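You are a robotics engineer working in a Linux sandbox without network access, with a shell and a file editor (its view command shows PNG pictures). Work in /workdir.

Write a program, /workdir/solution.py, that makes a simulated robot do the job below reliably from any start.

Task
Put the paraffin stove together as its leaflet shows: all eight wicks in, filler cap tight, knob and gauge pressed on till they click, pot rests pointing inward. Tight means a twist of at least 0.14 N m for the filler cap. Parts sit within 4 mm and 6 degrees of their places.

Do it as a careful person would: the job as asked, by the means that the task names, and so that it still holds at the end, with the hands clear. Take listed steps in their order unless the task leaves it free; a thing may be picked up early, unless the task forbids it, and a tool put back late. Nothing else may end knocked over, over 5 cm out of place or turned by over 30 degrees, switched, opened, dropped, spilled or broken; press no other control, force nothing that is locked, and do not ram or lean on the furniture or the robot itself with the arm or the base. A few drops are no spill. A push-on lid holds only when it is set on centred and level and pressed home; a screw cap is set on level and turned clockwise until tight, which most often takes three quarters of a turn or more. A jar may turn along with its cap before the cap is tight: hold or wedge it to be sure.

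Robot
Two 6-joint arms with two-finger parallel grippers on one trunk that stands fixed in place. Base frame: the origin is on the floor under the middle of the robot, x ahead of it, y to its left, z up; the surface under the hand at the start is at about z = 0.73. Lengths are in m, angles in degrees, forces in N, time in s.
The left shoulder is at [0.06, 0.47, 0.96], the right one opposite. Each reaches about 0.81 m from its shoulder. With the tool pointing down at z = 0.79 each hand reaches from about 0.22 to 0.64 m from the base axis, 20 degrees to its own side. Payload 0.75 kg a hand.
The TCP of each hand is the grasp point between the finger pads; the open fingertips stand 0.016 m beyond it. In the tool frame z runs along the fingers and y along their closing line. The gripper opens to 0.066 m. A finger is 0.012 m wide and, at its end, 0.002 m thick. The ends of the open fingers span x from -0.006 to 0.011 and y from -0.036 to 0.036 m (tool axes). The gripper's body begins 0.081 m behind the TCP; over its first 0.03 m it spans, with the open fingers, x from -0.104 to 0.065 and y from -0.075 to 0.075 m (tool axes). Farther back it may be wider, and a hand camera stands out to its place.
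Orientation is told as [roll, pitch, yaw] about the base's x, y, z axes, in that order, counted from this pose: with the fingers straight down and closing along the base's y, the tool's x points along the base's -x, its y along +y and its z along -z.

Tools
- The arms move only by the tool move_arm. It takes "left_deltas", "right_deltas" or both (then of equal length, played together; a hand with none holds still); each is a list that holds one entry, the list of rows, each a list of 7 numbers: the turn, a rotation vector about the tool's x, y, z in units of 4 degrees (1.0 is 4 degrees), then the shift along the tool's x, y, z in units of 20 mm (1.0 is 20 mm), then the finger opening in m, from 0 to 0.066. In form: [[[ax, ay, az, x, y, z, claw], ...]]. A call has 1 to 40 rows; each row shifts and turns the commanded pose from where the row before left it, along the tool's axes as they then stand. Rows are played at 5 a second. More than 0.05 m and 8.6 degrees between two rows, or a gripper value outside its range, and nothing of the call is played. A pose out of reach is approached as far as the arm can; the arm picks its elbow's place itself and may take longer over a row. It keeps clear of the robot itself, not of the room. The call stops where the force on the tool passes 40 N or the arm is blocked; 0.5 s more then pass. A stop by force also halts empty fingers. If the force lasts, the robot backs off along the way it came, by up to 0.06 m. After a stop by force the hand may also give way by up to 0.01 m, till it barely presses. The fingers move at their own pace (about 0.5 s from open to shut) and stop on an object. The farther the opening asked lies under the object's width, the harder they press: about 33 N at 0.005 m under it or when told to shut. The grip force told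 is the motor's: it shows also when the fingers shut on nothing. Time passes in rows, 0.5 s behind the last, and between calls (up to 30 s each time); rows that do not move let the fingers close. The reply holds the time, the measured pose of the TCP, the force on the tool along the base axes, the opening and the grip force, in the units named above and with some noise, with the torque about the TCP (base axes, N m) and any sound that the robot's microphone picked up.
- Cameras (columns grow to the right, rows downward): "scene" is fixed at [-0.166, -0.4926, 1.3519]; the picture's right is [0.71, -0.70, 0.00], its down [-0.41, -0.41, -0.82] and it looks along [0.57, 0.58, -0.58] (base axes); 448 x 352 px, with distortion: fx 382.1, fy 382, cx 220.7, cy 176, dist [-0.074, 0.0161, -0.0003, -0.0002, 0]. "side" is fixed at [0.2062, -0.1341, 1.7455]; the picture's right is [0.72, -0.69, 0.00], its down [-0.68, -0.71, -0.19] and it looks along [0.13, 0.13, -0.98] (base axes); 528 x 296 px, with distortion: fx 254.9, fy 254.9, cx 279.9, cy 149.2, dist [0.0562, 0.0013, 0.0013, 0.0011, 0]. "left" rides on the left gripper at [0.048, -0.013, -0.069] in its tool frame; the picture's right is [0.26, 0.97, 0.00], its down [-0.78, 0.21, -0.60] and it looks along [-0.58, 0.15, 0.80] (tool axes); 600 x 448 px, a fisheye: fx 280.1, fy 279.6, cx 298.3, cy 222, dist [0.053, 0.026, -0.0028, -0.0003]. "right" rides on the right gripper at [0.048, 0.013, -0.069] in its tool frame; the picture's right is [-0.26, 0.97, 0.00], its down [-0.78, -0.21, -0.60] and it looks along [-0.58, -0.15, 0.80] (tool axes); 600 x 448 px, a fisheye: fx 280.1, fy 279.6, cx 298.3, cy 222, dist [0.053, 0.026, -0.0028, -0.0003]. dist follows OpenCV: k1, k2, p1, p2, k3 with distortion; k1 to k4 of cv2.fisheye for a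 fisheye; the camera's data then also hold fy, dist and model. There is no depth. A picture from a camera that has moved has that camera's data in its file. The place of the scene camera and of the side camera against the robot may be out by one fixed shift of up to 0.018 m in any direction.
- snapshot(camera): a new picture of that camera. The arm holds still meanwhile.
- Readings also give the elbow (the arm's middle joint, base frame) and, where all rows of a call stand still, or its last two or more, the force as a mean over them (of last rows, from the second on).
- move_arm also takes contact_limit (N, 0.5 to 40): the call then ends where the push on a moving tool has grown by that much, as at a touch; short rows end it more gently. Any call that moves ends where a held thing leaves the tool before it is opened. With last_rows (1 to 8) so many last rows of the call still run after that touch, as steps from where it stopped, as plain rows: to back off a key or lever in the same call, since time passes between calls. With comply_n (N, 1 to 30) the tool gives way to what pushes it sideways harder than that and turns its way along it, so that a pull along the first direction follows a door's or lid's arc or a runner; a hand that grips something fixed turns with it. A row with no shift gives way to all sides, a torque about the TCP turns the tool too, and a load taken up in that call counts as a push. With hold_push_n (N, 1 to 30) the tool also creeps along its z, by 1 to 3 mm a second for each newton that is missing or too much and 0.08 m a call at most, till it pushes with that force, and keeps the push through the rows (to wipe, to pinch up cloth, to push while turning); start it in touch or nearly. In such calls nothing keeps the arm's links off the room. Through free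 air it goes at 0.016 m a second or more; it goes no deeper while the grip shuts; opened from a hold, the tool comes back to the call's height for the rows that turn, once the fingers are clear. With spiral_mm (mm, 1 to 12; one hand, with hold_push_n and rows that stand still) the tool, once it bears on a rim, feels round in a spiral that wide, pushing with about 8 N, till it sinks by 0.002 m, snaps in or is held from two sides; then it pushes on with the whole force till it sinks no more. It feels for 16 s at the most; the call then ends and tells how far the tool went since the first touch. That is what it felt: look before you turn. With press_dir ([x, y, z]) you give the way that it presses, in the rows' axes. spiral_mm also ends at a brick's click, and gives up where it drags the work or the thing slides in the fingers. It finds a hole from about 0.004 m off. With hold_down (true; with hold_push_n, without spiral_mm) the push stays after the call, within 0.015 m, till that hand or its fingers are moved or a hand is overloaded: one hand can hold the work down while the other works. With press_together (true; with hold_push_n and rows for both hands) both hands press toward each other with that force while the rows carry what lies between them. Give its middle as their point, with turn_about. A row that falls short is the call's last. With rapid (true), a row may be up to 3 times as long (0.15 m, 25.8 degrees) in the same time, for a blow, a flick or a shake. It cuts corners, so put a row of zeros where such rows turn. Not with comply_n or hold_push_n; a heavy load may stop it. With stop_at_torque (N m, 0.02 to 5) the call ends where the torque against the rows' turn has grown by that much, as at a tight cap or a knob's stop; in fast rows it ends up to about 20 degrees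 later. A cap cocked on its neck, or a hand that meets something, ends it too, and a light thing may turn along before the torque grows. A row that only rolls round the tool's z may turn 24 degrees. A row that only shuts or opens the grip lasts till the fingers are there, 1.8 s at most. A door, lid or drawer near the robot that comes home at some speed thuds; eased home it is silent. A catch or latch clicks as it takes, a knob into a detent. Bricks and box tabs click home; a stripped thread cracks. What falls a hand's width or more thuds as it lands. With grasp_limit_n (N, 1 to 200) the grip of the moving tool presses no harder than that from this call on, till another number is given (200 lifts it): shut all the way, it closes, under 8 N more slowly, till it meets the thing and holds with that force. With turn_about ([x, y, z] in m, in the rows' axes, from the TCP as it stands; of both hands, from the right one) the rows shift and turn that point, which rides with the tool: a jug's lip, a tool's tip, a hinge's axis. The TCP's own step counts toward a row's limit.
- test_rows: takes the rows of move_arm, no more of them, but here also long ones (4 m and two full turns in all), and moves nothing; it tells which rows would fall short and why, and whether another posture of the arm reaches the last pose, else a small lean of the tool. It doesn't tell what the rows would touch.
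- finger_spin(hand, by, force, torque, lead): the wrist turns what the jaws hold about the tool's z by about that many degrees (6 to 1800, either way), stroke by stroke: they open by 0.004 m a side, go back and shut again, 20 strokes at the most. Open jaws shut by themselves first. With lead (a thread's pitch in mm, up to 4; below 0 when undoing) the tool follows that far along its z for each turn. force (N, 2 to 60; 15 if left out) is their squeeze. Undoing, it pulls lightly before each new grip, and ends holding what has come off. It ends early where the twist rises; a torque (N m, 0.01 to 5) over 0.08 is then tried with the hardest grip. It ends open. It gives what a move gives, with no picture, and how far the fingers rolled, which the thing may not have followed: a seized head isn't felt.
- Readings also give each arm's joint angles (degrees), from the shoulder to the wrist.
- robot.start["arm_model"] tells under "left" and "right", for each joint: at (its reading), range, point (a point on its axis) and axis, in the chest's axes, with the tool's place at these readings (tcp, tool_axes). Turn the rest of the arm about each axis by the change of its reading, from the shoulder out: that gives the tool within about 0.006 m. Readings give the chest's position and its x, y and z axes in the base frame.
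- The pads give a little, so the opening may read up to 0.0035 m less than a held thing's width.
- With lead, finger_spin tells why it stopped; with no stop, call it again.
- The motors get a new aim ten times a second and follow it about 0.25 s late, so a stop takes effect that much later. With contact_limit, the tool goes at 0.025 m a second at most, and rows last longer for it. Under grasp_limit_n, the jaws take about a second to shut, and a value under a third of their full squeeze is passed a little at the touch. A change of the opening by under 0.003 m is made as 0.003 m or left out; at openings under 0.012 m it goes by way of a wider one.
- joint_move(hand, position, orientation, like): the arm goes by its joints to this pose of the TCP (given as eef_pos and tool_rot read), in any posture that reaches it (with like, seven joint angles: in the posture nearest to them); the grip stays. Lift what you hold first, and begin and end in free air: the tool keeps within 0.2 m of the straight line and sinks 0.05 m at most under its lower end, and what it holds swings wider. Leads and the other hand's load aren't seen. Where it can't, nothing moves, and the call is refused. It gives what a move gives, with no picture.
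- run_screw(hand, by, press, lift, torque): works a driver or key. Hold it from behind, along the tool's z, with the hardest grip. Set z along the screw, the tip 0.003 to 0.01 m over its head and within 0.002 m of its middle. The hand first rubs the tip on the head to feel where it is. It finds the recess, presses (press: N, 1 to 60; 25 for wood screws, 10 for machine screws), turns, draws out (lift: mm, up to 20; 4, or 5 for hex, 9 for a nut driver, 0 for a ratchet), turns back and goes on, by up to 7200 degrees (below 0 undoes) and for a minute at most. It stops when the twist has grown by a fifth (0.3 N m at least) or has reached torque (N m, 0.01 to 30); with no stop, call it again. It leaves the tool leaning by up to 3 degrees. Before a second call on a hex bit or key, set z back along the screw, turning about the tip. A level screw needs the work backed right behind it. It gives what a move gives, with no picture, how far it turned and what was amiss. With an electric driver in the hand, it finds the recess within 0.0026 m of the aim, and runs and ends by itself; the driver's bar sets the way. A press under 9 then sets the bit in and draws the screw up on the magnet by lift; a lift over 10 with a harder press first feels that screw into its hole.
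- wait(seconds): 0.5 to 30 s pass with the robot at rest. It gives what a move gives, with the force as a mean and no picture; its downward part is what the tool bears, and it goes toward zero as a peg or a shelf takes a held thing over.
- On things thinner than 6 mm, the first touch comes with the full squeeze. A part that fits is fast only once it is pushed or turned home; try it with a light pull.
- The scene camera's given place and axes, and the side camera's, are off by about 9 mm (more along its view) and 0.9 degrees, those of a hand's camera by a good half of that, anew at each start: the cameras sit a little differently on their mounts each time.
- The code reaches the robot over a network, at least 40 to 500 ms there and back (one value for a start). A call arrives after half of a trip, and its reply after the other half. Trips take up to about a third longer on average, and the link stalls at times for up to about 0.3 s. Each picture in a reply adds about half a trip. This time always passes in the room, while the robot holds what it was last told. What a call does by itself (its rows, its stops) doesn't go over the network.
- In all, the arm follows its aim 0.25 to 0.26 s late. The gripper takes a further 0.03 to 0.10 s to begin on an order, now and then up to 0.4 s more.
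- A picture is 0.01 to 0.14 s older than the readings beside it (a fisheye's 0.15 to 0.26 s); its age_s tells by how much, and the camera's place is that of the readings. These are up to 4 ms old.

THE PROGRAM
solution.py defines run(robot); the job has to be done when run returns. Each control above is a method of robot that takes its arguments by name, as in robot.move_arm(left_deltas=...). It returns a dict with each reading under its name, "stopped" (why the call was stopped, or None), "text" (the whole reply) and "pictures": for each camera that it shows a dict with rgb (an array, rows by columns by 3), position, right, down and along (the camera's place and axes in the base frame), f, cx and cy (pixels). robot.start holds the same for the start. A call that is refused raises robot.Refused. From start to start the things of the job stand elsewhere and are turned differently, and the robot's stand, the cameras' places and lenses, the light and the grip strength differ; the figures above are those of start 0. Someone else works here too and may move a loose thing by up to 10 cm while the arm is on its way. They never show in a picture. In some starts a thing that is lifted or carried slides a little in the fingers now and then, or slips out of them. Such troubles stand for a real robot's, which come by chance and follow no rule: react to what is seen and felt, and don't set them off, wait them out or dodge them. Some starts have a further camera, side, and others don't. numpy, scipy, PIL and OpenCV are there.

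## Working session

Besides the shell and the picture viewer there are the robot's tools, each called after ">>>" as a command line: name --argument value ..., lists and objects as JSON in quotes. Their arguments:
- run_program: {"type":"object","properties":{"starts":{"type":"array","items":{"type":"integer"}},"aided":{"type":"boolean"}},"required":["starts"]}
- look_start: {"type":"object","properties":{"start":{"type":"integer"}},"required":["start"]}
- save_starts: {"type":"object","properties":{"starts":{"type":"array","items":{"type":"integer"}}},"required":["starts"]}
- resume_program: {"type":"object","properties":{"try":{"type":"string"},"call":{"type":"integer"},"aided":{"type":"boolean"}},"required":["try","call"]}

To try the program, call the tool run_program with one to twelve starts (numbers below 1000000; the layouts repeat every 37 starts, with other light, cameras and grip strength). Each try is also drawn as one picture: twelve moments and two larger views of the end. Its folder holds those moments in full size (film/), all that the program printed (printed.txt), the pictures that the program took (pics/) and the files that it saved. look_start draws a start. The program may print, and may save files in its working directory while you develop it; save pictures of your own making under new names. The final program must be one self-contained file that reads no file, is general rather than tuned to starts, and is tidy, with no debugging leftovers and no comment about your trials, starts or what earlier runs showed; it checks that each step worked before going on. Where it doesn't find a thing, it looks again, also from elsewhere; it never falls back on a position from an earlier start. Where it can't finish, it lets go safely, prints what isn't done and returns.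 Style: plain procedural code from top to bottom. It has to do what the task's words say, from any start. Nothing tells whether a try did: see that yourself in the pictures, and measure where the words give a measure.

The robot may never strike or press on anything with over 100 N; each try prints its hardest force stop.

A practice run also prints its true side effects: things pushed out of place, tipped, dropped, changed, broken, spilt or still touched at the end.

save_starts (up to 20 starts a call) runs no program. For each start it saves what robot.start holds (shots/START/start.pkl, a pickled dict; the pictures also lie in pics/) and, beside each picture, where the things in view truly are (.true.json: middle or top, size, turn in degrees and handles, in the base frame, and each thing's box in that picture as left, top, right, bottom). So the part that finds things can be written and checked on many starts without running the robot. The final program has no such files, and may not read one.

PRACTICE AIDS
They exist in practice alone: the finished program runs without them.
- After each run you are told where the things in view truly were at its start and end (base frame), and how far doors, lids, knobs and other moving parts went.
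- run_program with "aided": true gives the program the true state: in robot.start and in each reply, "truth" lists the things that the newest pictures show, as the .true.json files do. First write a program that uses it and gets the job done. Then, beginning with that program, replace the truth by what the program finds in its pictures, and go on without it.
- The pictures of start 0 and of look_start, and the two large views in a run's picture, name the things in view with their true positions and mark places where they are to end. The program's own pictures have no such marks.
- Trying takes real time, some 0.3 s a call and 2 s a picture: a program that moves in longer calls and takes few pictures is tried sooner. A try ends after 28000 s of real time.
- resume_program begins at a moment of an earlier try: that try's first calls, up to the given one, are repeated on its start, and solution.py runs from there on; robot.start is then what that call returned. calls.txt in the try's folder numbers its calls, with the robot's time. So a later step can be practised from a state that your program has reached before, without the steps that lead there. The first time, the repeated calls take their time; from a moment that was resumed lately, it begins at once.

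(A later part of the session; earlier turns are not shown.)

```bash
cd /workdir; cat src/45_survey.py src/50_motion.py src/60_plan.py
```

```text
# ---------------------------------------------------------------- looking round

SURVEY = [(0.52, 0.30, 12), (0.42, 0.30, 0), (0.29, 0.28, 0), (0.29, 0.04, 0), (0.39, 0.05, 8), (0.46, 0.08, 20)]
WORKSPACE = ([0.47, 0.0], [0.26, 0.42])


def survey_poses(hand, roll):
    return [pose(leaning(0, lean, SIDE[hand] * roll / 3), [x, -SIDE[hand] * y, 1.02]) for x, y, lean in SURVEY]


def viewing_pose(hand, point, distance, roll, swing, lean):
    """A reachable pose, well above the table, with a point in the free part of the picture; or None."""
    bearing = heading(point - SHOULDER[hand])
    for share, farther, more in grid([1, 0.6, 0.2], [0, 0.04, 0.09, 0.14], range(0, 60 - lean, 3)):
        axes = turn("z", bearing + share * swing) @ turn("y", -lean - more) @ turn("z", -share * swing) @ DOWN @ turn("z", roll)
        tool = pose(axes, point - axes @ ((distance + farther) * np.array([-0.2, 0, 0.98]) + arms[hand].mount[:3, 3]))
        joints = joints_for(hand, tool)
        if joints is not None and joints[2] > 32 and tool[2, 3] > 0.95 and tool[0, 3] < 0.56:
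            return tool
    return None


def glance(hand, tool):
    """Takes a picture from a pose high above everything."""
    follow(hand, [joints_for(hand, tool)], grip=OPEN)
    return snap(hand)


def learn_camera(hand):
    """Finds a camera's place on its hand, and its rough colours, from the fingers against the wall."""
    arm = arms[hand]
    for lean in (50, 60, 40):
        views = [glance(hand, pose(leaning(0, lean), [0.42, -SIDE[hand] * 0.25, 1.08]))]
        set_grip(hand, 0.04)
        views.append(snap(hand))
        arm.grey = 0.6 * np.median(views[0].rgb[views[0].free > 0], axis=0)
        if fit_fingers(hand, [refresh(view) for view in views]):
            return
    raise Trouble("the %s camera does not make out its fingers" % hand)


def calibrate(roll):
    """Looks over the table and round the tank with each hand, and fits the arms to what was seen. Returns the views."""
    views, sights = [], []
    follow("right", [joints_for("right", home("right"))])
    for hand in HANDS:
        learn_camera(hand)
        views += [glance(hand, tool) for tool in survey_poses(hand, roll)]
        sights += sight_tank([view for view in views if view.hand == hand], [0.52, 0.05], 0.24)
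        if not sights:
            raise Trouble("the tank is not in sight")
        middle = at_height(np.median([(view.camera @ view.sight.pose)[:3, 3] for view in sights], axis=0), TABLE + 0.1)
        tools = [viewing_pose(hand, middle, 0.24, *way) for way in ((-120, 0, 6), (-50, 60, 20), (0, 0, 30), (50, -60, 20), (120, 0, 6))]
        close = [glance(hand, tool) for tool in tools if tool is not None]
        views, sights = views + close, sights + sight_tank(close, middle, 0.08)
        follow(hand, [joints_for(hand, home(hand))])
    adjust_arms(sights)
    for hand in HANDS:
        arms[hand].grey = plate_grey([refresh(view) for view in sights if view.hand == hand])
    sights = [view for view in views if measure_tank(refresh(view), world.tank, [1, 1, 1, 0.003, 0.003, 0.003])]
    misses = adjust_arms(sights)
    LOG("calibration", misses.round(1), *[(arm.offset, arm.shift * 1000) for arm in arms.values()])  #dev
    if min(sum(view.hand == hand and miss < 5 for view, miss in zip(sights, misses)) for hand in HANDS) < 5:
        raise Trouble("the views of the tank disagree")
    return [refresh(view) for view in views]


def look_round(roll):
    """Views of the whole table; with a roll, more of them from other places and with the hands turned by it."""
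    views = []
    for hand in HANDS:
        points = grid([0.36, 0.58], [-SIDE[hand] * 0.24, -SIDE[hand] * 0.06], [TABLE + 0.03]) if roll else []
        for tool in survey_poses(hand, roll) + [viewing_pose(hand, point, 0.3, SIDE[hand] * roll, 0, 0) for point in points]:
            if tool is not None:
                travel(hand, tool, OPEN)
                views.append(snap(hand))
    return views


def at_rest(station, frame):
    """How a part that was set upright into a station comes to lean there."""
    return pivoted(frame, turn("y", station.tilt), [0, 0, station.depth / 2])


def find_parts(views):
    """Notes where each part and the two racks stand."""
    loose = {kind: spot_round(kind, views, *WORKSPACE) for kind in SHAPES if kind != "wick"}
    racks = {kind: spot_rack(kind, views, *WORKSPACE, range(0, 180, 3), rack.holes) for kind, rack in RACKS.items()}
    LOG("racks", [round(float(match), 2) for match, _ in racks.values()])  #dev
    missing = [kind for kind, frame in loose.items() if frame is None] + [kind for kind, (match, _) in racks.items() if match < 0.2]
    if missing:
        raise Trouble("not in sight: " + ", ".join(missing))
    posts = np.concatenate([RACKS["pot rest"].holes + [0.003, 0, height] for height in (0.06, 0.08)])
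    ways = [racks["pot rest"][1], racks["pot rest"][1] @ pose(turn("z", 180), (0.062, 0, 0))]
    world.racks = {"wick": racks["wick"][1], "pot rest": max(ways, key=lambda rack: sum(
        likeness(colour_at(views, apply(rack, [post])), "soot") for post in posts))}
    world.holes = [Record(kind=kind, pose=world.racks[kind] @ pose(place=place), place=place, depth=rack.depth, rise=rack.rise,
                          tilt=rack.tilt, play=0.0008, on_tank=False, misses=0) for kind, rack in RACKS.items() for place in rack.holes]
    standing = ([(kind, frame, None) for kind, frame in loose.items()]
                + [(hole.kind, at_rest(hole, hole.pose), hole) for hole in world.holes])
    world.parts = [Record(kind=kind, pose=frame, hole=hole, held=False, fitted=False, goal=None, mishaps=[]) for kind, frame, hole in standing]
    skin = np.concatenate([apply(part.pose, corners_of(part.kind)) for part in world.parts])
    world.low, world.high = skin[:, :2].min(axis=0), skin[:, :2].max(axis=0)
    world.back = max(world.high[0] + 0.025, world.tank[0, 3] + 0.16)
    map_room(views)


def map_room(views):
    """Notes the places among the parts and on the bare top to their left, each with its distance from strange things."""
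    xs, ys = np.arange(world.low[0], world.back - 0.05, CELL), np.arange(world.low[1], world.high[1] + 0.2, CELL)
    bare = np.zeros((len(xs), len(ys)))
    for low, high in ((-0.15, 0), (0.06, 0.12)):
        patch = grid(xs[:100:5], world.high[1] + np.linspace(low, high, 10), [TABLE])
        colour = colour_at([view for view in views if view.hand == "left"], patch)
        bare += mean_likeness(views, (colour, (1.2, 0.2, 0.25)), xs, ys, TABLE)
    bare = (ndimage.median_filter(bare, 7) > 0.45) | (ys < world.high[1])
    room = CELL * ndimage.distance_transform_edt(np.pad(bare, [(0, 0), (0, 1)]))[:, :-1]
    world.spots = np.c_[grid(xs[::5], ys[::5]), room[::5, ::5].ravel()]


# ---------------------------------------------------------------- keeping clear
# A solid is an upright block with rounded corners, or a ring; a hand and its load are sets of spheres.

FINGER_SECTIONS = np.array([[-81, -26, 26, 8, 30], [-48, -24, 28, 6, 26], [-25, -16, 17, 4, 20], [0, -7, 11.7, 1.5, 9],
                            [15.8, -1.6, 8.9, 0, 2.7]])
FINGER_POINTS = np.array([[x, out, z] for z in (15.8, 12, 8, 4, 0, -5, -10, -15, -20, -26, -33, -40, -48, -57, -66)
                          for section in [[np.interp(z, FINGER_SECTIONS[:, 0], column) for column in FINGER_SECTIONS.T[1:]]]
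                          for x in np.linspace(*section[:2], 4) for out in section[2:]])
BODY = np.array(grid([-17, 17], np.linspace(-68, 68, 9), [-88, -104], [9]).tolist() + [[0, y, -96, 16] for y in range(-60, 61, 24)]
                + [[-45, 0, -112, 32], [-76, -8, -112, 30], [-76, 8, -112, 30], [44, 0, -100, 22]]
                + [[0, 0, z, 42] for z in (-140, -170, -200)]) / 1000


def solid(frame, low, high, radius=0.0, half=(0, 0), middle=(0, 0, 0), wall=1.0):
    x, y, z = apply(frame, middle)
    return [x, y, np.radians(heading(frame[:, 0])), *half, radius, wall, z + low, z + high]


def tank_solids(tank):
    return ([solid(tank, 0, DECK, 0.045, (0.057, 0.057)), solid(tank, 0, PLATE, 0.0646),
             solid(tank, 0, RIM, 0.0646, wall=0.004), solid(tank, 0, 0.1, 0.0405), solid(tank, -0.02, 0, 0.0115, middle=NECK)]
            + [solid(tank, -0.04, 0, 0, (0.0085, 0.0085), socket) for socket in SOCKETS]
            + [solid(tank, -0.02, 0, 0.004, middle=spindle) for spindle in (KNOB_SPINDLE, GAUGE_SPINDLE)])


def rack_solids():
    """The bases of the two racks, and the pot rests' sleeves on theirs."""
    if not world.racks:
        return []
    wicks, rests = world.racks["wick"], world.racks["pot rest"]
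    return [solid(wicks, 0, 0.026, 0, (0.036, 0.072)), solid(rests, 0, 0.016, 0, (0.05, 0.082), (0.027, 0, 0)),
            solid(rests, 0, 0.044, 0, (0.009, 0.072))]


def part_solids(kind, frame):
    if kind == "pot rest":
        return ([solid(frame, -0.023, 0.023, 0, (0.0055, 0.0045), (0, 0, z)) for z in (0.023, 0.069, 0.115)]
                + [solid(frame, -0.006, 0.006, 0, (0.0275, 0.005), (0.0225, 0, 0.143))])
    shape = SHAPES[kind]
    if kind == "flame spreader":
        return [solid(frame, 0, shape.height, shape.radius), solid(frame, 0, 0.026, 0.0065)]
    return [solid(frame, 0, shape.height, shape.radius, wall=0.0025 if shape.hollow else 1.0)]


def solids(*left_out, tank=None):
    """All that is known to stand on the table, but for these parts."""
    rows = [solid(pose(place=(world.back + 0.5, 0, TABLE)), 0, 0.3, 0, (0.5, 2))] + rack_solids()
    rows += tank_solids(world.tank if tank is None else tank)
    for part in world.parts:
        if not part.held and not any(part is other for other in left_out):
            rows += part_solids(part.kind, part.pose)
    return np.array(rows)


def gaps(spheres, rows):
    """How far each sphere is from each solid."""
    x, y, yaw, half_x, half_y, radius, wall, low, high = np.asarray(rows).T
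    local = (spheres[..., :1] - x + 1j * (spheres[..., 1:2] - y)) * np.exp(-1j * yaw)
    across, along = np.abs(local.real) - half_x, np.abs(local.imag) - half_y
    flat = np.hypot(np.maximum(across, 0), np.maximum(along, 0)) + np.minimum(np.maximum(across, along), 0) - radius
    flat, up = np.maximum(flat, -flat - wall), np.maximum(low - spheres[..., 2:3], spheres[..., 2:3] - high)
    return np.hypot(np.maximum(flat, 0), np.maximum(up, 0)) + np.minimum(np.maximum(flat, up), 0) - spheres[..., 3:]


def with_radius(points, radius=0.0):
    return np.c_[points, np.full(len(points), radius)]


def corners_of(kind):
    """Points on a part's skin, in its own frame."""
    if kind == "pot rest":
        return np.concatenate([grid([-0.005, 0.005], [-0.005, 0.005], np.linspace(0, 0.148, 12)),
                               grid(np.linspace(0.01, 0.05, 4), [-0.005, 0.005], [0.138, 0.148])])
    shape = SHAPES[kind]
    return np.concatenate([arc([0, 0, z], shape.radius, "any", int(6 + 400 * shape.radius))[:, :3]
                           for z in np.linspace(0, shape.height, 2 + int(shape.height / 0.025))])


def hand_spheres(hand, tool, opening, elbow=None):
    fingers = np.concatenate([on_finger(FINGER_POINTS, opening, side) for side in (-1, 1)])
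    spheres = np.concatenate([with_radius(fingers), BODY, [[0.05, 0.013 * SIDE[hand], -0.078, 0.024]]])
    spheres[:, :3] = apply(tool, spheres[:, :3])
    if elbow is not None:
        spheres = np.concatenate([spheres, with_radius(np.linspace(spheres[-2, :3], elbow, 7), 0.042)])
    return spheres


def clearance(hand, joints, opening, rows, loaded=False):
    """The least gap between an arm, with or without its load, and the solids or the table; the bulky parts need more."""
    arm = arms[hand]
    tool, points, _ = linkage(hand, joints + arm.offset)
    tool = shifted(tool, *arm.shift)
    spheres = hand_spheres(hand, tool, opening, points[2])
    if loaded and arm.load:
        spheres = np.concatenate([spheres, with_radius(apply(tool @ arm.held, corners_of(arm.load.kind)))])
    lowest = spheres[:, 2] - spheres[:, 3]
    gap = np.minimum(gaps(spheres, rows[rows[:, 8] > lowest.min() - 0.04]).min(axis=1, initial=0.04), lowest - TABLE)
    return (gap - (spheres[:, 3] > 0) * np.clip(gap * 2 / 3, 0, 0.008)).min()


# ---------------------------------------------------------------- moving

def between(start, end, share):
    change = Rotation.from_matrix(start[:3, :3].T @ end[:3, :3]).as_rotvec()
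    return pose(start[:3, :3] @ Rotation.from_rotvec(change * share).as_matrix(), start[:3, 3] + share * (end[:3, 3] - start[:3, 3]))


def backed(tool, distance):
    return tool @ pose(place=(0, 0, -distance))


def straight_path(hand, corners):
    """Joint angles along straight lines from where the tool is through these poses."""
    path, start = [], tool_now(hand)
    for end in corners:
        count = 1 + int(length(end[:3, 3] - start[:3, 3]) / 0.02)
        path += [joints_for(hand, between(start, end, k / count)) for k in range(1, count + 1)]
        start = end
    if any(joints is None for joints in path):
        raise Trouble("the %s arm does not reach along its way" % hand)
    return path


def slide(hand, *corners, step=0.012, **options):
    return follow(hand, straight_path(hand, corners), step, **options)


def waypoints(hand, joints):
    """Joint angles with the tool turned as it is at these, but higher or to the side."""
    tool = true_tool(hand, joints)
    asides = [[0, 0]] + [distance * turn("z", bearing)[:2, 0] for distance in (0.05, 0.12, 0.2) for bearing in range(0, 360, 45)]
    tools = [shifted(tool, *aside, rise) for aside in asides for rise in (0, 0.04, 0.09, 0.15, 0.22)][1:]
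    found = [joints_for(hand, tool) for tool in tools if tool[2, 3] < 1.16 and 0.19 < tool[0, 3] and abs(tool[1, 3]) < 0.5]
    return [other for other in found if other is not None and other[2] > min(joints[2], 30) - 2 and abs(other[5] - joints[5]) < 90]


def route(hand, goal, opening):
    """The shortest way to these joint angles, by way of others, that keeps clear of everything."""
    nodes = [arms[hand].joints, goal]
    rows = np.concatenate([solids(), [solid(tool_now(HANDS[hand == "left"]), 0, 0.4, 0.09)]])
    at_ends = np.minimum([clearance(hand, joints, opening, rows, True) for joints in nodes], 0.01) - 0.002
    ends = np.array([true_tool(hand, joints)[:3, 3] for joints in nodes])

    def lack_at(joints):
        wanted = min(0.025, *(at_ends + 0.2 * length(true_tool(hand, joints)[:3, 3] - ends)))
        return max(wanted - clearance(hand, joints, opening, rows, True), 0)

    def toll(start, end):
        lack = 0
        for joints in in_rows(hand, start, [end], 0.015):
            lack = max(lack, lack_at(joints))
            if lack > 0.012:
                return np.inf
        return 40 * lack

    if toll(*nodes) == 0:
        return [goal]
    nodes = np.array(nodes + [joints for end in nodes for joints in waypoints(hand, end) if lack_at(joints) == 0])
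    places = np.array([np.r_[true_tool(hand, joints)[:3, 3] * [1, 1, 0.6], joints / 1000] for joints in nodes])
    costs, tried = length(places[:, None] - places) + 0.03, set()
    for _ in range(2000):
        totals, onward = dijkstra(costs, indices=1, return_predecessors=True)
        if totals[0] == np.inf:
            break
        path = [0]
        while path[-1] != 1:
            path.append(onward[path[-1]])
        untried = [(a, b) for a, b in zip(path, path[1:]) if (a, b) not in tried]
        if not untried:
            LOG("   route", len(path) - 1, "legs", len(tried), "tried", "cost %.2f" % totals[0])  #dev
            return list(np.repeat(nodes[path[1:]], 2, axis=0))[:-1]
        for a, b in untried:
            tried.add((a, b))
            costs[a, b] = costs[b, a] = costs[a, b] + toll(nodes[a], nodes[b])
    raise Trouble("there is no clear way for the %s arm" % hand)


def home(hand):
    return pose(DOWN, [0.24, -SIDE[hand] * 0.40, 1.08])


def go_home(hand):
    if length(tool_now(hand)[:3, 3] - home(hand)[:3, 3]) > 0.05:
        follow(hand, route(hand, joints_for(hand, home(hand)), arms[hand].width))


def travel(hand, tool, grip=None, last=0.0):
    """Takes the other arm out of the way and moves the tool to a pose; the last stretch is straight down."""
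    go_home(HANDS[hand == "left"])
    goal, above = joints_for(hand, tool), joints_for(hand, shifted(tool, z=last))
    if goal is None:
        raise Trouble("the %s arm does not reach its goal" % hand)
    opening = max(arms[hand].width, grip or 0)
    follow(hand, route(hand, goal if above is None else above, opening) + [goal], 0.03 if arms[hand].load else 0.035, grip)


def settle(hand, tool, points, tolerance, tries=6):
    """Moves straight to a pose until these points of the tool's frame are right, seen from above."""
    for attempt in range(tries):
        misses = apply(tool_now(hand), points) - apply(tool, points)
        LOG("   settle", attempt, misses[0] * 1000)  #dev
        if length(misses * [1, 1, 0.5]).max() < tolerance * (1 + 0.15 * attempt):
            return
        slide(hand, tool, step=0.008)


def joint_moves(hand, point):
    """How far a point of the tool shifts and how the tool turns, in a column for one degree of each joint."""
    tool, points, axes = linkage(hand, arms[hand].joints + arms[hand].offset)
    return np.c_[np.radians(np.cross(axes, apply(tool, point) - points)), axes].T


def press(hand, force):
    """Leans on what the fingers touch, straight down with about this force."""
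    arm = arms[hand]
    torques = np.degrees((arm.force - [0, 0, force]) @ joint_moves(hand, PINCH)[:3])
    return send(hand, in_rows(hand, arm.aim, [arm.aim + torques / STIFFNESS] * 4, 0.005))


# ---------------------------------------------------------------- choosing how to hold a part
# A station is a place where a part can stand: its pose there, how deep it sits in its hole, and how high it must rise.

PINCH = np.array([0.0036, 0, 0.012])
GRASPS = {"cap": (0.009, 0.0326), "gauge": (0.011, 0.026), "knob": (0.011, 0.028), "wick": (0.0545, 0.008),
          "inner sleeve": (0.058, 0.051), "outer sleeve": (0.061, 0.0025), "heat shield": (0.076, 0.0025),
          "flame spreader": (0.0195, 0.013)}


def hold_at(point, bearing, lean, width, cost=0.0):
    """A way to hold something: the tool's pose in that thing's frame."""
    axes = leaning(bearing, lean)
    return Record(tool=pose(axes, point - axes @ PINCH), point=np.array(point), width=width,
                  opening=min(width + (0.012 if width > 0.005 else 0.009), OPEN), cost=cost + (abs(lean) / 25) ** 1.5 - min(lean, 0) / 20)


def holds(kind):
    if kind == "pot rest":
        return ([hold_at([0.002, 0, 0.134], bearing, lean, 0.01) for bearing in (0, 180) for lean in range(-30, 61, 10)]
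                + [hold_at([0, 0, 0.113], bearing, lean, 0.009) for bearing in (90, -90) for lean in (45, 52, 60, 68)])
    height, width = GRASPS[kind]
    walls = [side * (SHAPES[kind].radius - width / 2) for side in (-1, 1)] if width < 0.005 else [0]
    return [hold_at([0, wall, height], 0, lean, width) for wall in walls for lean in range(-20, 51, 10)]


def strain(joints, margin=True):
    """What it costs to work with the arm stretched or a joint near its stop; infinite where it can't."""
    if joints is None or joints[2] < (31 if margin else 17):
        return np.inf
    near_stop = np.maximum(10 - np.minimum(joints - JOINT_LOW, JOINT_HIGH - joints), 0).sum()
    return (max(55 - joints[2], 0) / 15) ** 2 + near_stop / 8 + (joints[5] / 130) ** 4 + (max(35 - joints[4], 0) / 10) ** 2


def best_stance(hand, kind, hold, station, rows, margin=True):
    """The cheapest turn of a part at a station for a hold: its cost and the part's pose."""
    options = []
    if length(station.pose[:2, 3] - SHOULDER[hand][:2]) > 0.82:
        return np.inf, None
    for spin in [0] if kind == "pot rest" else range(0, 360, 15):
        frame = station.pose @ pose(turn("z", spin))
        tool = frame @ hold.tool
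        joints = joints_for(hand, tool)
        if strain(joints, margin) < np.inf:
            path = [joints] + [joints_for(hand, other) for other in
                               (backed(tool, 0.018), backed(tool, 0.045), shifted(tool, z=station.rise + 0.015))]
            strains = [strain(joints, margin) for joints in path]
            if max(strains) < np.inf and np.ptp([joints[5] for joints in path]) < 90:
                options.append((max(strains[0], 0.7 * max(strains)), frame, path))
    best = (np.inf, None)
    rows = rows[length(rows[:, :2] - station.pose[:2, 3]) < 0.3 + rows[:, 3]]
    own = np.concatenate([rows, part_solids(kind, station.pose)])
    for cost, frame, path in sorted(options, key=lambda each: each[0]):
        if cost >= best[0] - 0.1:
            break
        for joints, others in zip(path, (own, own, own, rows)):
            gap = clearance(hand, joints, hold.opening, others)
            cost += np.inf if gap < (0.0015 if margin else -0.003) else 0.3 * max(0.004 - gap, 0) / 0.001
            if cost >= best[0]:
                break
        else:
            best = cost, frame
    return best


def plan_ways(part, stations):
    """For each station, the cost of taking a part there, if need be by way of the others, and the first hop of that way."""
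    stations, rows = [station_of(part)] + stations, solids(part)
    grips = [(hand, number, hold) for hand in HANDS for number, hold in enumerate(holds(part.kind))]
    costs = np.array([[best_stance(hand, part.kind, hold, station, rows)[0] + hold.cost / 2 + part.mishaps.count((hand, number))
                       for hand, number, hold in grips] for station in stations])
    pairs = costs[:, None] + costs
    totals, previous = dijkstra(pairs.min(axis=2) + 4, indices=0, return_predecessors=True)
    ways = []
    for end, goal in enumerate(stations[1:], 1):
        first = end
        while previous[first] > 0:
            first = previous[first]
        hand, number, hold = grips[pairs[0, first].argmin()]
        ways.append(Record(cost=totals[end], goal=goal, station=stations[first], hand=hand, number=number, hold=hold))
    return ways
```

```bash
cd /workdir; cat src/70_carry.py
```

```text
# ---------------------------------------------------------------- measuring parts and the tank

def hides(part, view, points):
    """Which points a part hides from a view, with a little to spare."""
    back = inverse(view.tool @ arms[view.hand].held if part.held else part.pose)
    points, eye = apply(back, points), apply(back, view.camera[:3, 3])
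    if part.kind == "pot rest":
        return through_box(points, eye, *POST + [[-0.002], [0.002]]) | through_box(points, eye, *BAR + [[-0.002], [0.002]])
    shape = SHAPES[part.kind]
    return behind(points, eye, shape.radius + 0.001, -0.002, shape.height + 0.001, (shape.radius - 0.004) * shape.hollow)


def in_sight(outline_from, frame, *own):
    """The outline of a thing at about this pose without what other parts and the burner hide."""
    def visible_from(eye, view):
        outline = outline_from(eye, view)
        points = apply(frame, outline[:, :3])
        hidden = behind(apply(inverse(world.tank), points), apply(inverse(world.tank), view.camera[:3, 3]), 0.063, 0.085, 0.09)
        for part in world.parts:
            if not any(part is other for other in own) and (not part.held or arms[view.hand].load is part):
                hidden |= hides(part, view, points)
        return outline[~hidden]

    return visible_from


def outline_for(part, frame, sunk=0.0):
    def outline_from(eye, view):
        outline = (rest_outline(sunk) if part.kind == "pot rest" else round_outline(part.kind))(eye, view)
        return outline[outline[:, 2] >= sunk - 1e-6]

    return in_sight(outline_from, frame, part)


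def stove_outline(eye, view):
    """The edges of the tank and of the larger parts that are on it, in the tank's frame."""
    edges = [in_sight(tank_outline, world.tank)(eye, view)]
    for part in world.parts:
        if part.fitted and part.kind not in RACKS:
            place = apply(inverse(world.tank), part.pose[:3, 3])
            outline = outline_for(part, world.tank @ pose(place=place), 0.01 * SHAPES[part.kind].hollow)(eye - place, view)
            edges.append(outline + np.pad(place, (0, 9)))
    return np.concatenate(edges)


def upright(frame):
    return pose(turn("z", heading(frame[:, 0])), at_height(frame[:, 3], TABLE))


def move_along(holes, change):
    """Notes that these holes have moved, with what stands in them."""
    for hole in holes:
        hole.pose = change @ hole.pose
        for part in world.parts:
            if part.hole is hole and not part.held:
                part.pose = change @ part.pose


def move_tank(frame):
    move_along(world.seats, frame @ inverse(world.tank))
    world.tank = frame


def move_rack(kind, frame):
    move_along([hole for hole in world.holes if hole.kind == kind], frame @ inverse(world.racks[kind]))
    world.racks[kind] = frame


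def check_tank(views, pivot=(0, 0, 0)):
    """Refines the tank's pose from views; tells whether it was seen about where it should be, or turned about a pivot."""
    spread = [0.01, 0.01, 1.5, 0.003, 0.003, 0.0003]
    fit = fit_outline(views, stove_outline, world.tank, spread)
    if fit.share < 0.65:
        steps = np.arange(-0.012, 0.0121, 0.002)
        start = best_of(views, stove_outline, [shifted(pivoted(world.tank, turn("z", yaw), pivot), x, y)
                                               for yaw, x, y in grid(np.arange(-12, 13, 2), steps, steps)])
        fit = max(fit, fit_outline(views, stove_outline, start, spread), key=lambda fit: fit.count)
    LOG("   tank %.2f/%d" % (fit.share, fit.count), to_vector(inverse(world.tank) @ fit.pose)[2:] * [1, 1e3, 1e3, 1e3])  #dev
    SHOW(views[-1], fit.pose, stove_outline, "tank")  #dev
    if fit.share < 0.5 or fit.count < (12 if fit.share > 0.75 else 25):
        return False
    move_tank(upright(fit.pose))
    return True


def fit_part(part, views, guess, spread, pivot, starts, tag):
    """The best fit of a part's outline from several first poses; None where it is not seen."""
    sunk = part.hole.depth + 0.002 if part.hole and not part.held and height_of(part.kind) > 0.03 else 0.0
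    outline_from = outline_for(part, guess, sunk)
    firsts = [(best_of(views, outline_from, starts), (4, 3, 2, 2)), (guess, (6, 4, 3, 2, 2)), (guess, (14, 10, 8, 6, 4, 3, 2, 2))]
    fit = max((fit_outline(views, outline_from, guess, spread, reaches, start, pivot, True) for start, reaches in firsts),
              key=lambda fit: fit.count)
    LOG("   %s %s %.2f/%d" % (tag, part.kind, fit.share, fit.count), to_vector(inverse(guess) @ fit.pose) * [1, 1, 1, 1e3, 1e3, 1e3], TRUTH(part.kind, fit.pose))  #dev
    SHOW(views[-1], fit.pose, outline_from, tag)  #dev
    return fit.pose if fit.share > 0.5 and fit.count > 8 else None


def check_part(part, view):
    """Refines a standing part's pose from a view; tells whether it was seen about where it should be."""
    hole = part.hole
    if hole and hole.on_tank:
        check_tank([view])
        return check_seat(part, [view]) is not None
    tilt = 1.5 if hole else 0.01
    spread = [tilt, tilt, 4 if part.kind == "pot rest" else 0.01, 0.003, 0.003, 0.0002 if hole else 0.0004]
    steps = np.arange(-0.012, 0.0121, 0.001)
    found = fit_part(part, [view], part.pose, spread, (0, 0, hole.depth if hole else 0),
                     [shifted(part.pose, x, y) for x, y in grid(steps, steps)], "part")
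    if found is None:
        return False
    if hole:
        move_rack(part.kind, shifted(world.racks[part.kind], *(apply(found - part.pose, [0, 0, hole.depth]))[:2]))
    part.pose = found
    return True


def check_seat(part, views):
    """Measures a part that is in a seat; tells whether it sits right, and None where it is not seen."""
    seat = part.hole
    guess = spun_like(part.kind, at_rest(seat, seat.pose), part.pose)
    spread = [2, 2, 4 if part.kind == "pot rest" else 0.01, seat.play, seat.play, 0.004]
    found = fit_part(part, views, guess, spread, (0, 0, seat.depth),
                     [shifted(guess, z=high) for high in np.arange(0, seat.depth + 0.003, 0.001)], "seat")
    miss = None if found is None else to_vector(inverse(guess) @ found)
    if found is None or miss[5] < -0.004:
        return None
    part.pose = found
    return length(miss[:2]) < 4 and abs(miss[2]) < 5 and length(miss[3:5]) < 0.0035 and miss[5] < 0.003


def inspect(hand, part):
    """Looks at a part in its seat from several sides; tells whether it sits right, and None where it is not seen."""
    top, views = apply(part.hole.pose, [0, 0, height_of(part.kind) - 0.01]), []
    for way in ((-60, 70, 15), (0, 0, 0), (60, -70, 15)):
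        tool = viewing_pose(hand, top, 0.19, *way)
        if tool is not None and clearance(hand, joints_for(hand, tool), OPEN, solids()) > 0.01:
            travel(hand, tool, OPEN)
            views.append(snap(hand))
    return check_seat(part, views) if views and check_tank(views) else None


def check_load(hand, views):
    """Refines how the load sits in the fingers from what stays the same in these views; tells whether it was seen."""
    arm = arms[hand]
    view = refresh(Record(**{**vars(views[-1]), "rgb": np.median([view.rgb for view in views], axis=0).astype(np.uint8)}))
    pinch, guess = apply(inverse(arm.held), PINCH), view.tool @ arm.held
    drops, doubt = ([0], 0.0002) if arm.load.kind == "wick" else (np.arange(-0.003, 0.0121, 0.001), 0.0015)
    starts = [shifted(pivoted(view.tool, turn("y", angle), PINCH) @ arm.held, z=-drop) for angle, drop in grid(np.arange(-24, 25, 0.5), drops)]
    spread = [3, 3, 2, 0.0005, 0.0005, doubt]
    found = fit_part(arm.load, [view], guess, spread, pinch, starts, "load")
    if found is not None:
        arm.held = inverse(view.tool) @ found
    return found is not None


# ---------------------------------------------------------------- picking up and setting down

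# Where to try for a hole, in steps of a lattice; a load is less sure across the fingers' closing line than along it.
PECKS = np.array(sorted(((x + y / 2, 0.87 * y) for x, y in grid(range(-6, 7), range(-3, 4))), key=lambda spot: np.hypot(0.6 * spot[0], spot[1])))


def on_table(frame):
    return Record(pose=frame, depth=0.0, rise=0.01, tilt=0, play=0.005, on_tank=False, misses=0)


def station_of(part):
    return Record(**{**vars(part.hole), "pose": part.pose}) if part.hole else on_table(part.pose)


def spun_like(kind, frame, other):
    """A round part's pose turned about its own axis to face like another pose."""
    return frame if kind == "pot rest" else frame @ pose(turn("z", heading((inverse(frame) @ other)[:, 0])))


def close_in(hand, tool, last):
    """Brings the open fingers to a pose; they are lined up before the last stretch."""
    slide(hand, backed(tool, last + 0.015), backed(tool, last), step=0.008)
    settle(hand, backed(tool, last), [PINCH], 0.002)
    slide(hand, tool, step=0.008, free=False)


def gripping(hand):
    """Whether the fingers stand as far apart as the hold on their load asks."""
    arm = arms[hand]
    return max(arm.hold.width - 0.005, 0.0006) < arm.width < arm.hold.width + 0.003


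def as_held(hand):
    return Record(tool=inverse(arms[hand].held), opening=arms[hand].hold.opening)


def stance_at(hand, kind, hold, station, rows):
    """How to turn a part at a station for a hold, with room to spare if that can be had."""
    for margin in (True, False):
        stance = best_stance(hand, kind, hold, station, rows, margin)[1]
        if stance is not None:
            return stance
    raise Trouble("the %s hand does not get at the %s's place" % (hand, kind))


def pick(part, hand, hold):
    arm = arms[hand]
    stance = stance_at(hand, part.kind, hold, station_of(part), solids(part))
    travel(hand, backed(stance @ hold.tool, 0.045), hold.opening)
    if not check_part(part, snap(hand)):
        raise Trouble("the %s is not where it was" % part.kind)
    part.pose = spun_like(part.kind, part.pose, stance)
    tool = part.pose @ hold.tool
    close_in(hand, tool, 0.02)
    miss = to_vector(inverse(tool_now(hand)) @ tool)
    LOG("   at grasp", miss * [1, 1, 1, 1e3, 1e3, 1e3])  #dev
    arm.hold, arm.held = hold, from_vector(miss * [0, 1, 0, 1, 0, 1]) @ inverse(hold.tool)
    set_grip(hand, 0)
    LOG("   width %.4f" % arm.width)  #dev
    if not gripping(hand):
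        raise Trouble("the fingers missed the %s" % part.kind)
    part.held, part.fitted, arm.load = True, False, part
    slide(hand, shifted(tool_now(hand), z=station_of(part).rise + 0.015), step=0.01)
    LOG("   lifted, width %.4f" % arm.width)  #dev


def line_up(hand, station, stance):
    """Looks at the load over a station, a slender one against several backgrounds; returns the tool's pose at the seat."""
    arm = arms[hand]
    above, views = shifted(stance @ inverse(arm.held), z=station.rise + 0.01), []
    asides = [shifted(above, *0.015 * turn("z", bearing)[:2, 0], 0.008) for bearing in (0, 180, 90, 270, 45, 225, 135, 315)]
    asides = [tool for tool in asides if arm.load.kind in RACKS and joints_for(hand, tool) is not None
              and clearance(hand, joints_for(hand, tool), arm.width, solids(), True) > 0.005]
    for tool in asides[:2] + [above]:
        slide(hand, tool)
        views.append(snap(hand))
    if not (check_load(hand, views if len(views) > 2 else views[-1:]) or gripping(hand)):
        raise Trouble("the %s is not in the hand" % arm.load.kind)
    if station.on_tank and not check_tank(views) and arm.load.kind not in ("outer sleeve", "heat shield"):
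        raise Trouble("the tank is not where it was")
    return spun_like(arm.load.kind, station.pose, stance) @ inverse(arm.held)


def lower(hand, tool, station):
    """Lowers the load in small steps along the upright through a pose till it is there or bears on something.

    No joint turns back meanwhile, so that their friction stays the same. Returns how high the load stays.
    """
    arm = arms[hand]
    foot, mouth = arm.held[:3, 3], station.depth
    slide(hand, shifted(tool, z=mouth + 0.012), shifted(tool, z=mouth + 0.006), step=0.005, free=False)
    miss, forces = apply(tool_now(hand) - tool, foot), [arm.force[2]]
    for step in range(50):
        high, deep = miss[2], miss[2] < mouth - 0.008 or not mouth
        askew = step < 10 and high > mouth + 0.001 and length(miss[:2]) > 0.5 * station.play
        drop = min(0.004, high) if deep else 0.0005 if askew else 0.0015
        weights = 1 / np.array([0.001 if deep else 0.0003] * 2 + [0.001, 0.6, 0.6, 2])
        moves = joint_moves(hand, foot)
        way = np.sign(np.linalg.solve(moves, [0, 0, -1, 0, 0, 0]))
        wanted = np.r_[-miss[:2], -drop, to_vector(tool @ inverse(tool_now(hand)))[:3]]
        creep(hand, way * nnls(weights[:, None] * moves * way, weights * wanted)[0])
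        miss = apply(tool_now(hand) - tool, foot)
        LOG("      step", miss * 1000, arm.force)  #dev
        if miss[2] < 0.001 or (high - miss[2] < drop / 2 and arm.force[2] > np.median(forces[:6]) + 4.5):
            break
        forces.append(arm.force[2])
    LOG("   lowered in %d" % step, miss * 1000, "mouth %.1f" % (mouth * 1000), arm.force)  #dev
    return miss[2]


def find_way_in(hand, station, stance):
    """Tries for the hole where it is seen and then round about; tells whether the load went in."""
    arm = arms[hand]
    for tries in (3, 11, 23):
        tool, touches = line_up(hand, station, stance), []
        for peck in PECKS[:tries] @ turn("z", heading(tool[:, 1]) - 90)[:2, :2].T:
            touches.append(lower(hand, shifted(tool, *1.6 * station.play * peck), station) - station.depth)
            if not station.depth or touches[-1] < -min(0.008, station.depth / 2):
                return True
            slide(hand, shifted(tool_now(hand), z=0.005), free=False)
        arm.held = arm.held @ pose(place=(0, 0, -np.clip(np.median(touches), -0.003, 0.008)))
        slide(hand, shifted(tool_now(hand), z=station.rise - station.depth + 0.01))
    return False


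def press_on(hand, clicks):
    """Presses the load ever harder until one more click is heard."""
    for force in (8, 14, 20, 25, 30, 34, 37, 37):
        if world.clicks > clicks or press(hand, force)["stopped"]:
            break
        LOG("   press", force, arms[hand].force, in_tank(hand))  #dev
    for force in (5, 0):
        press(hand, force)


def let_go(hand, station):
    arm = arms[hand]
    part = arm.load
    set_grip(hand, arm.hold.opening)
    part.pose = spun_like(part.kind, at_rest(station, station.pose), tool_now(hand) @ arm.held)
    part.hole, part.held, arm.load = station if station.depth else None, False, None
    slide(hand, backed(tool_now(hand), 0.045), step=0.01)


def put(hand, station):
    """Sets the load into a station; tells whether it is seen, or heard, to sit right there."""
    arm = arms[hand]
    part, clicks = arm.load, world.clicks
    snaps = station.on_tank and part.kind in ("gauge", "knob")
    stance = stance_at(hand, part.kind, as_held(hand), station, solids())
    travel(hand, shifted(stance @ inverse(arm.held), z=station.rise + 0.015), last=0.015)
    if not find_way_in(hand, station, stance):
        station.misses += 1
        raise Trouble("the %s does not go in" % part.kind)
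    if snaps:
        press_on(hand, clicks)
    let_go(hand, station)
    view = snap(hand)
    if not station.on_tank:
        return check_part(part, view)
    check_tank([view])
    seated = check_seat(part, [view])
    if snaps:
        return world.clicks > clicks
    if not seated or part.kind == "pot rest":
        seated = inspect(hand, part)
    if seated is None:
        raise Trouble("the %s is not seen in its seat" % part.kind)
    return seated


def hop(part, way):
    """Takes a part over the first stretch of its way; tells whether it sits right there."""
    LOG("hop", part.kind, way.hand, "cost %.1f" % way.cost, way.hold.point, "lean %.0f" % np.degrees(np.arccos(-way.hold.tool[2, 2])), "from", part.pose[:2, 3], "to", way.station.pose[:2, 3], "goal", way.goal.pose[:2, 3])  #dev
    part.mishaps.append((way.hand, way.number))
    pick(part, way.hand, way.hold)
    right = put(way.hand, way.station)
    if right:
        part.mishaps.pop()
    return right
```

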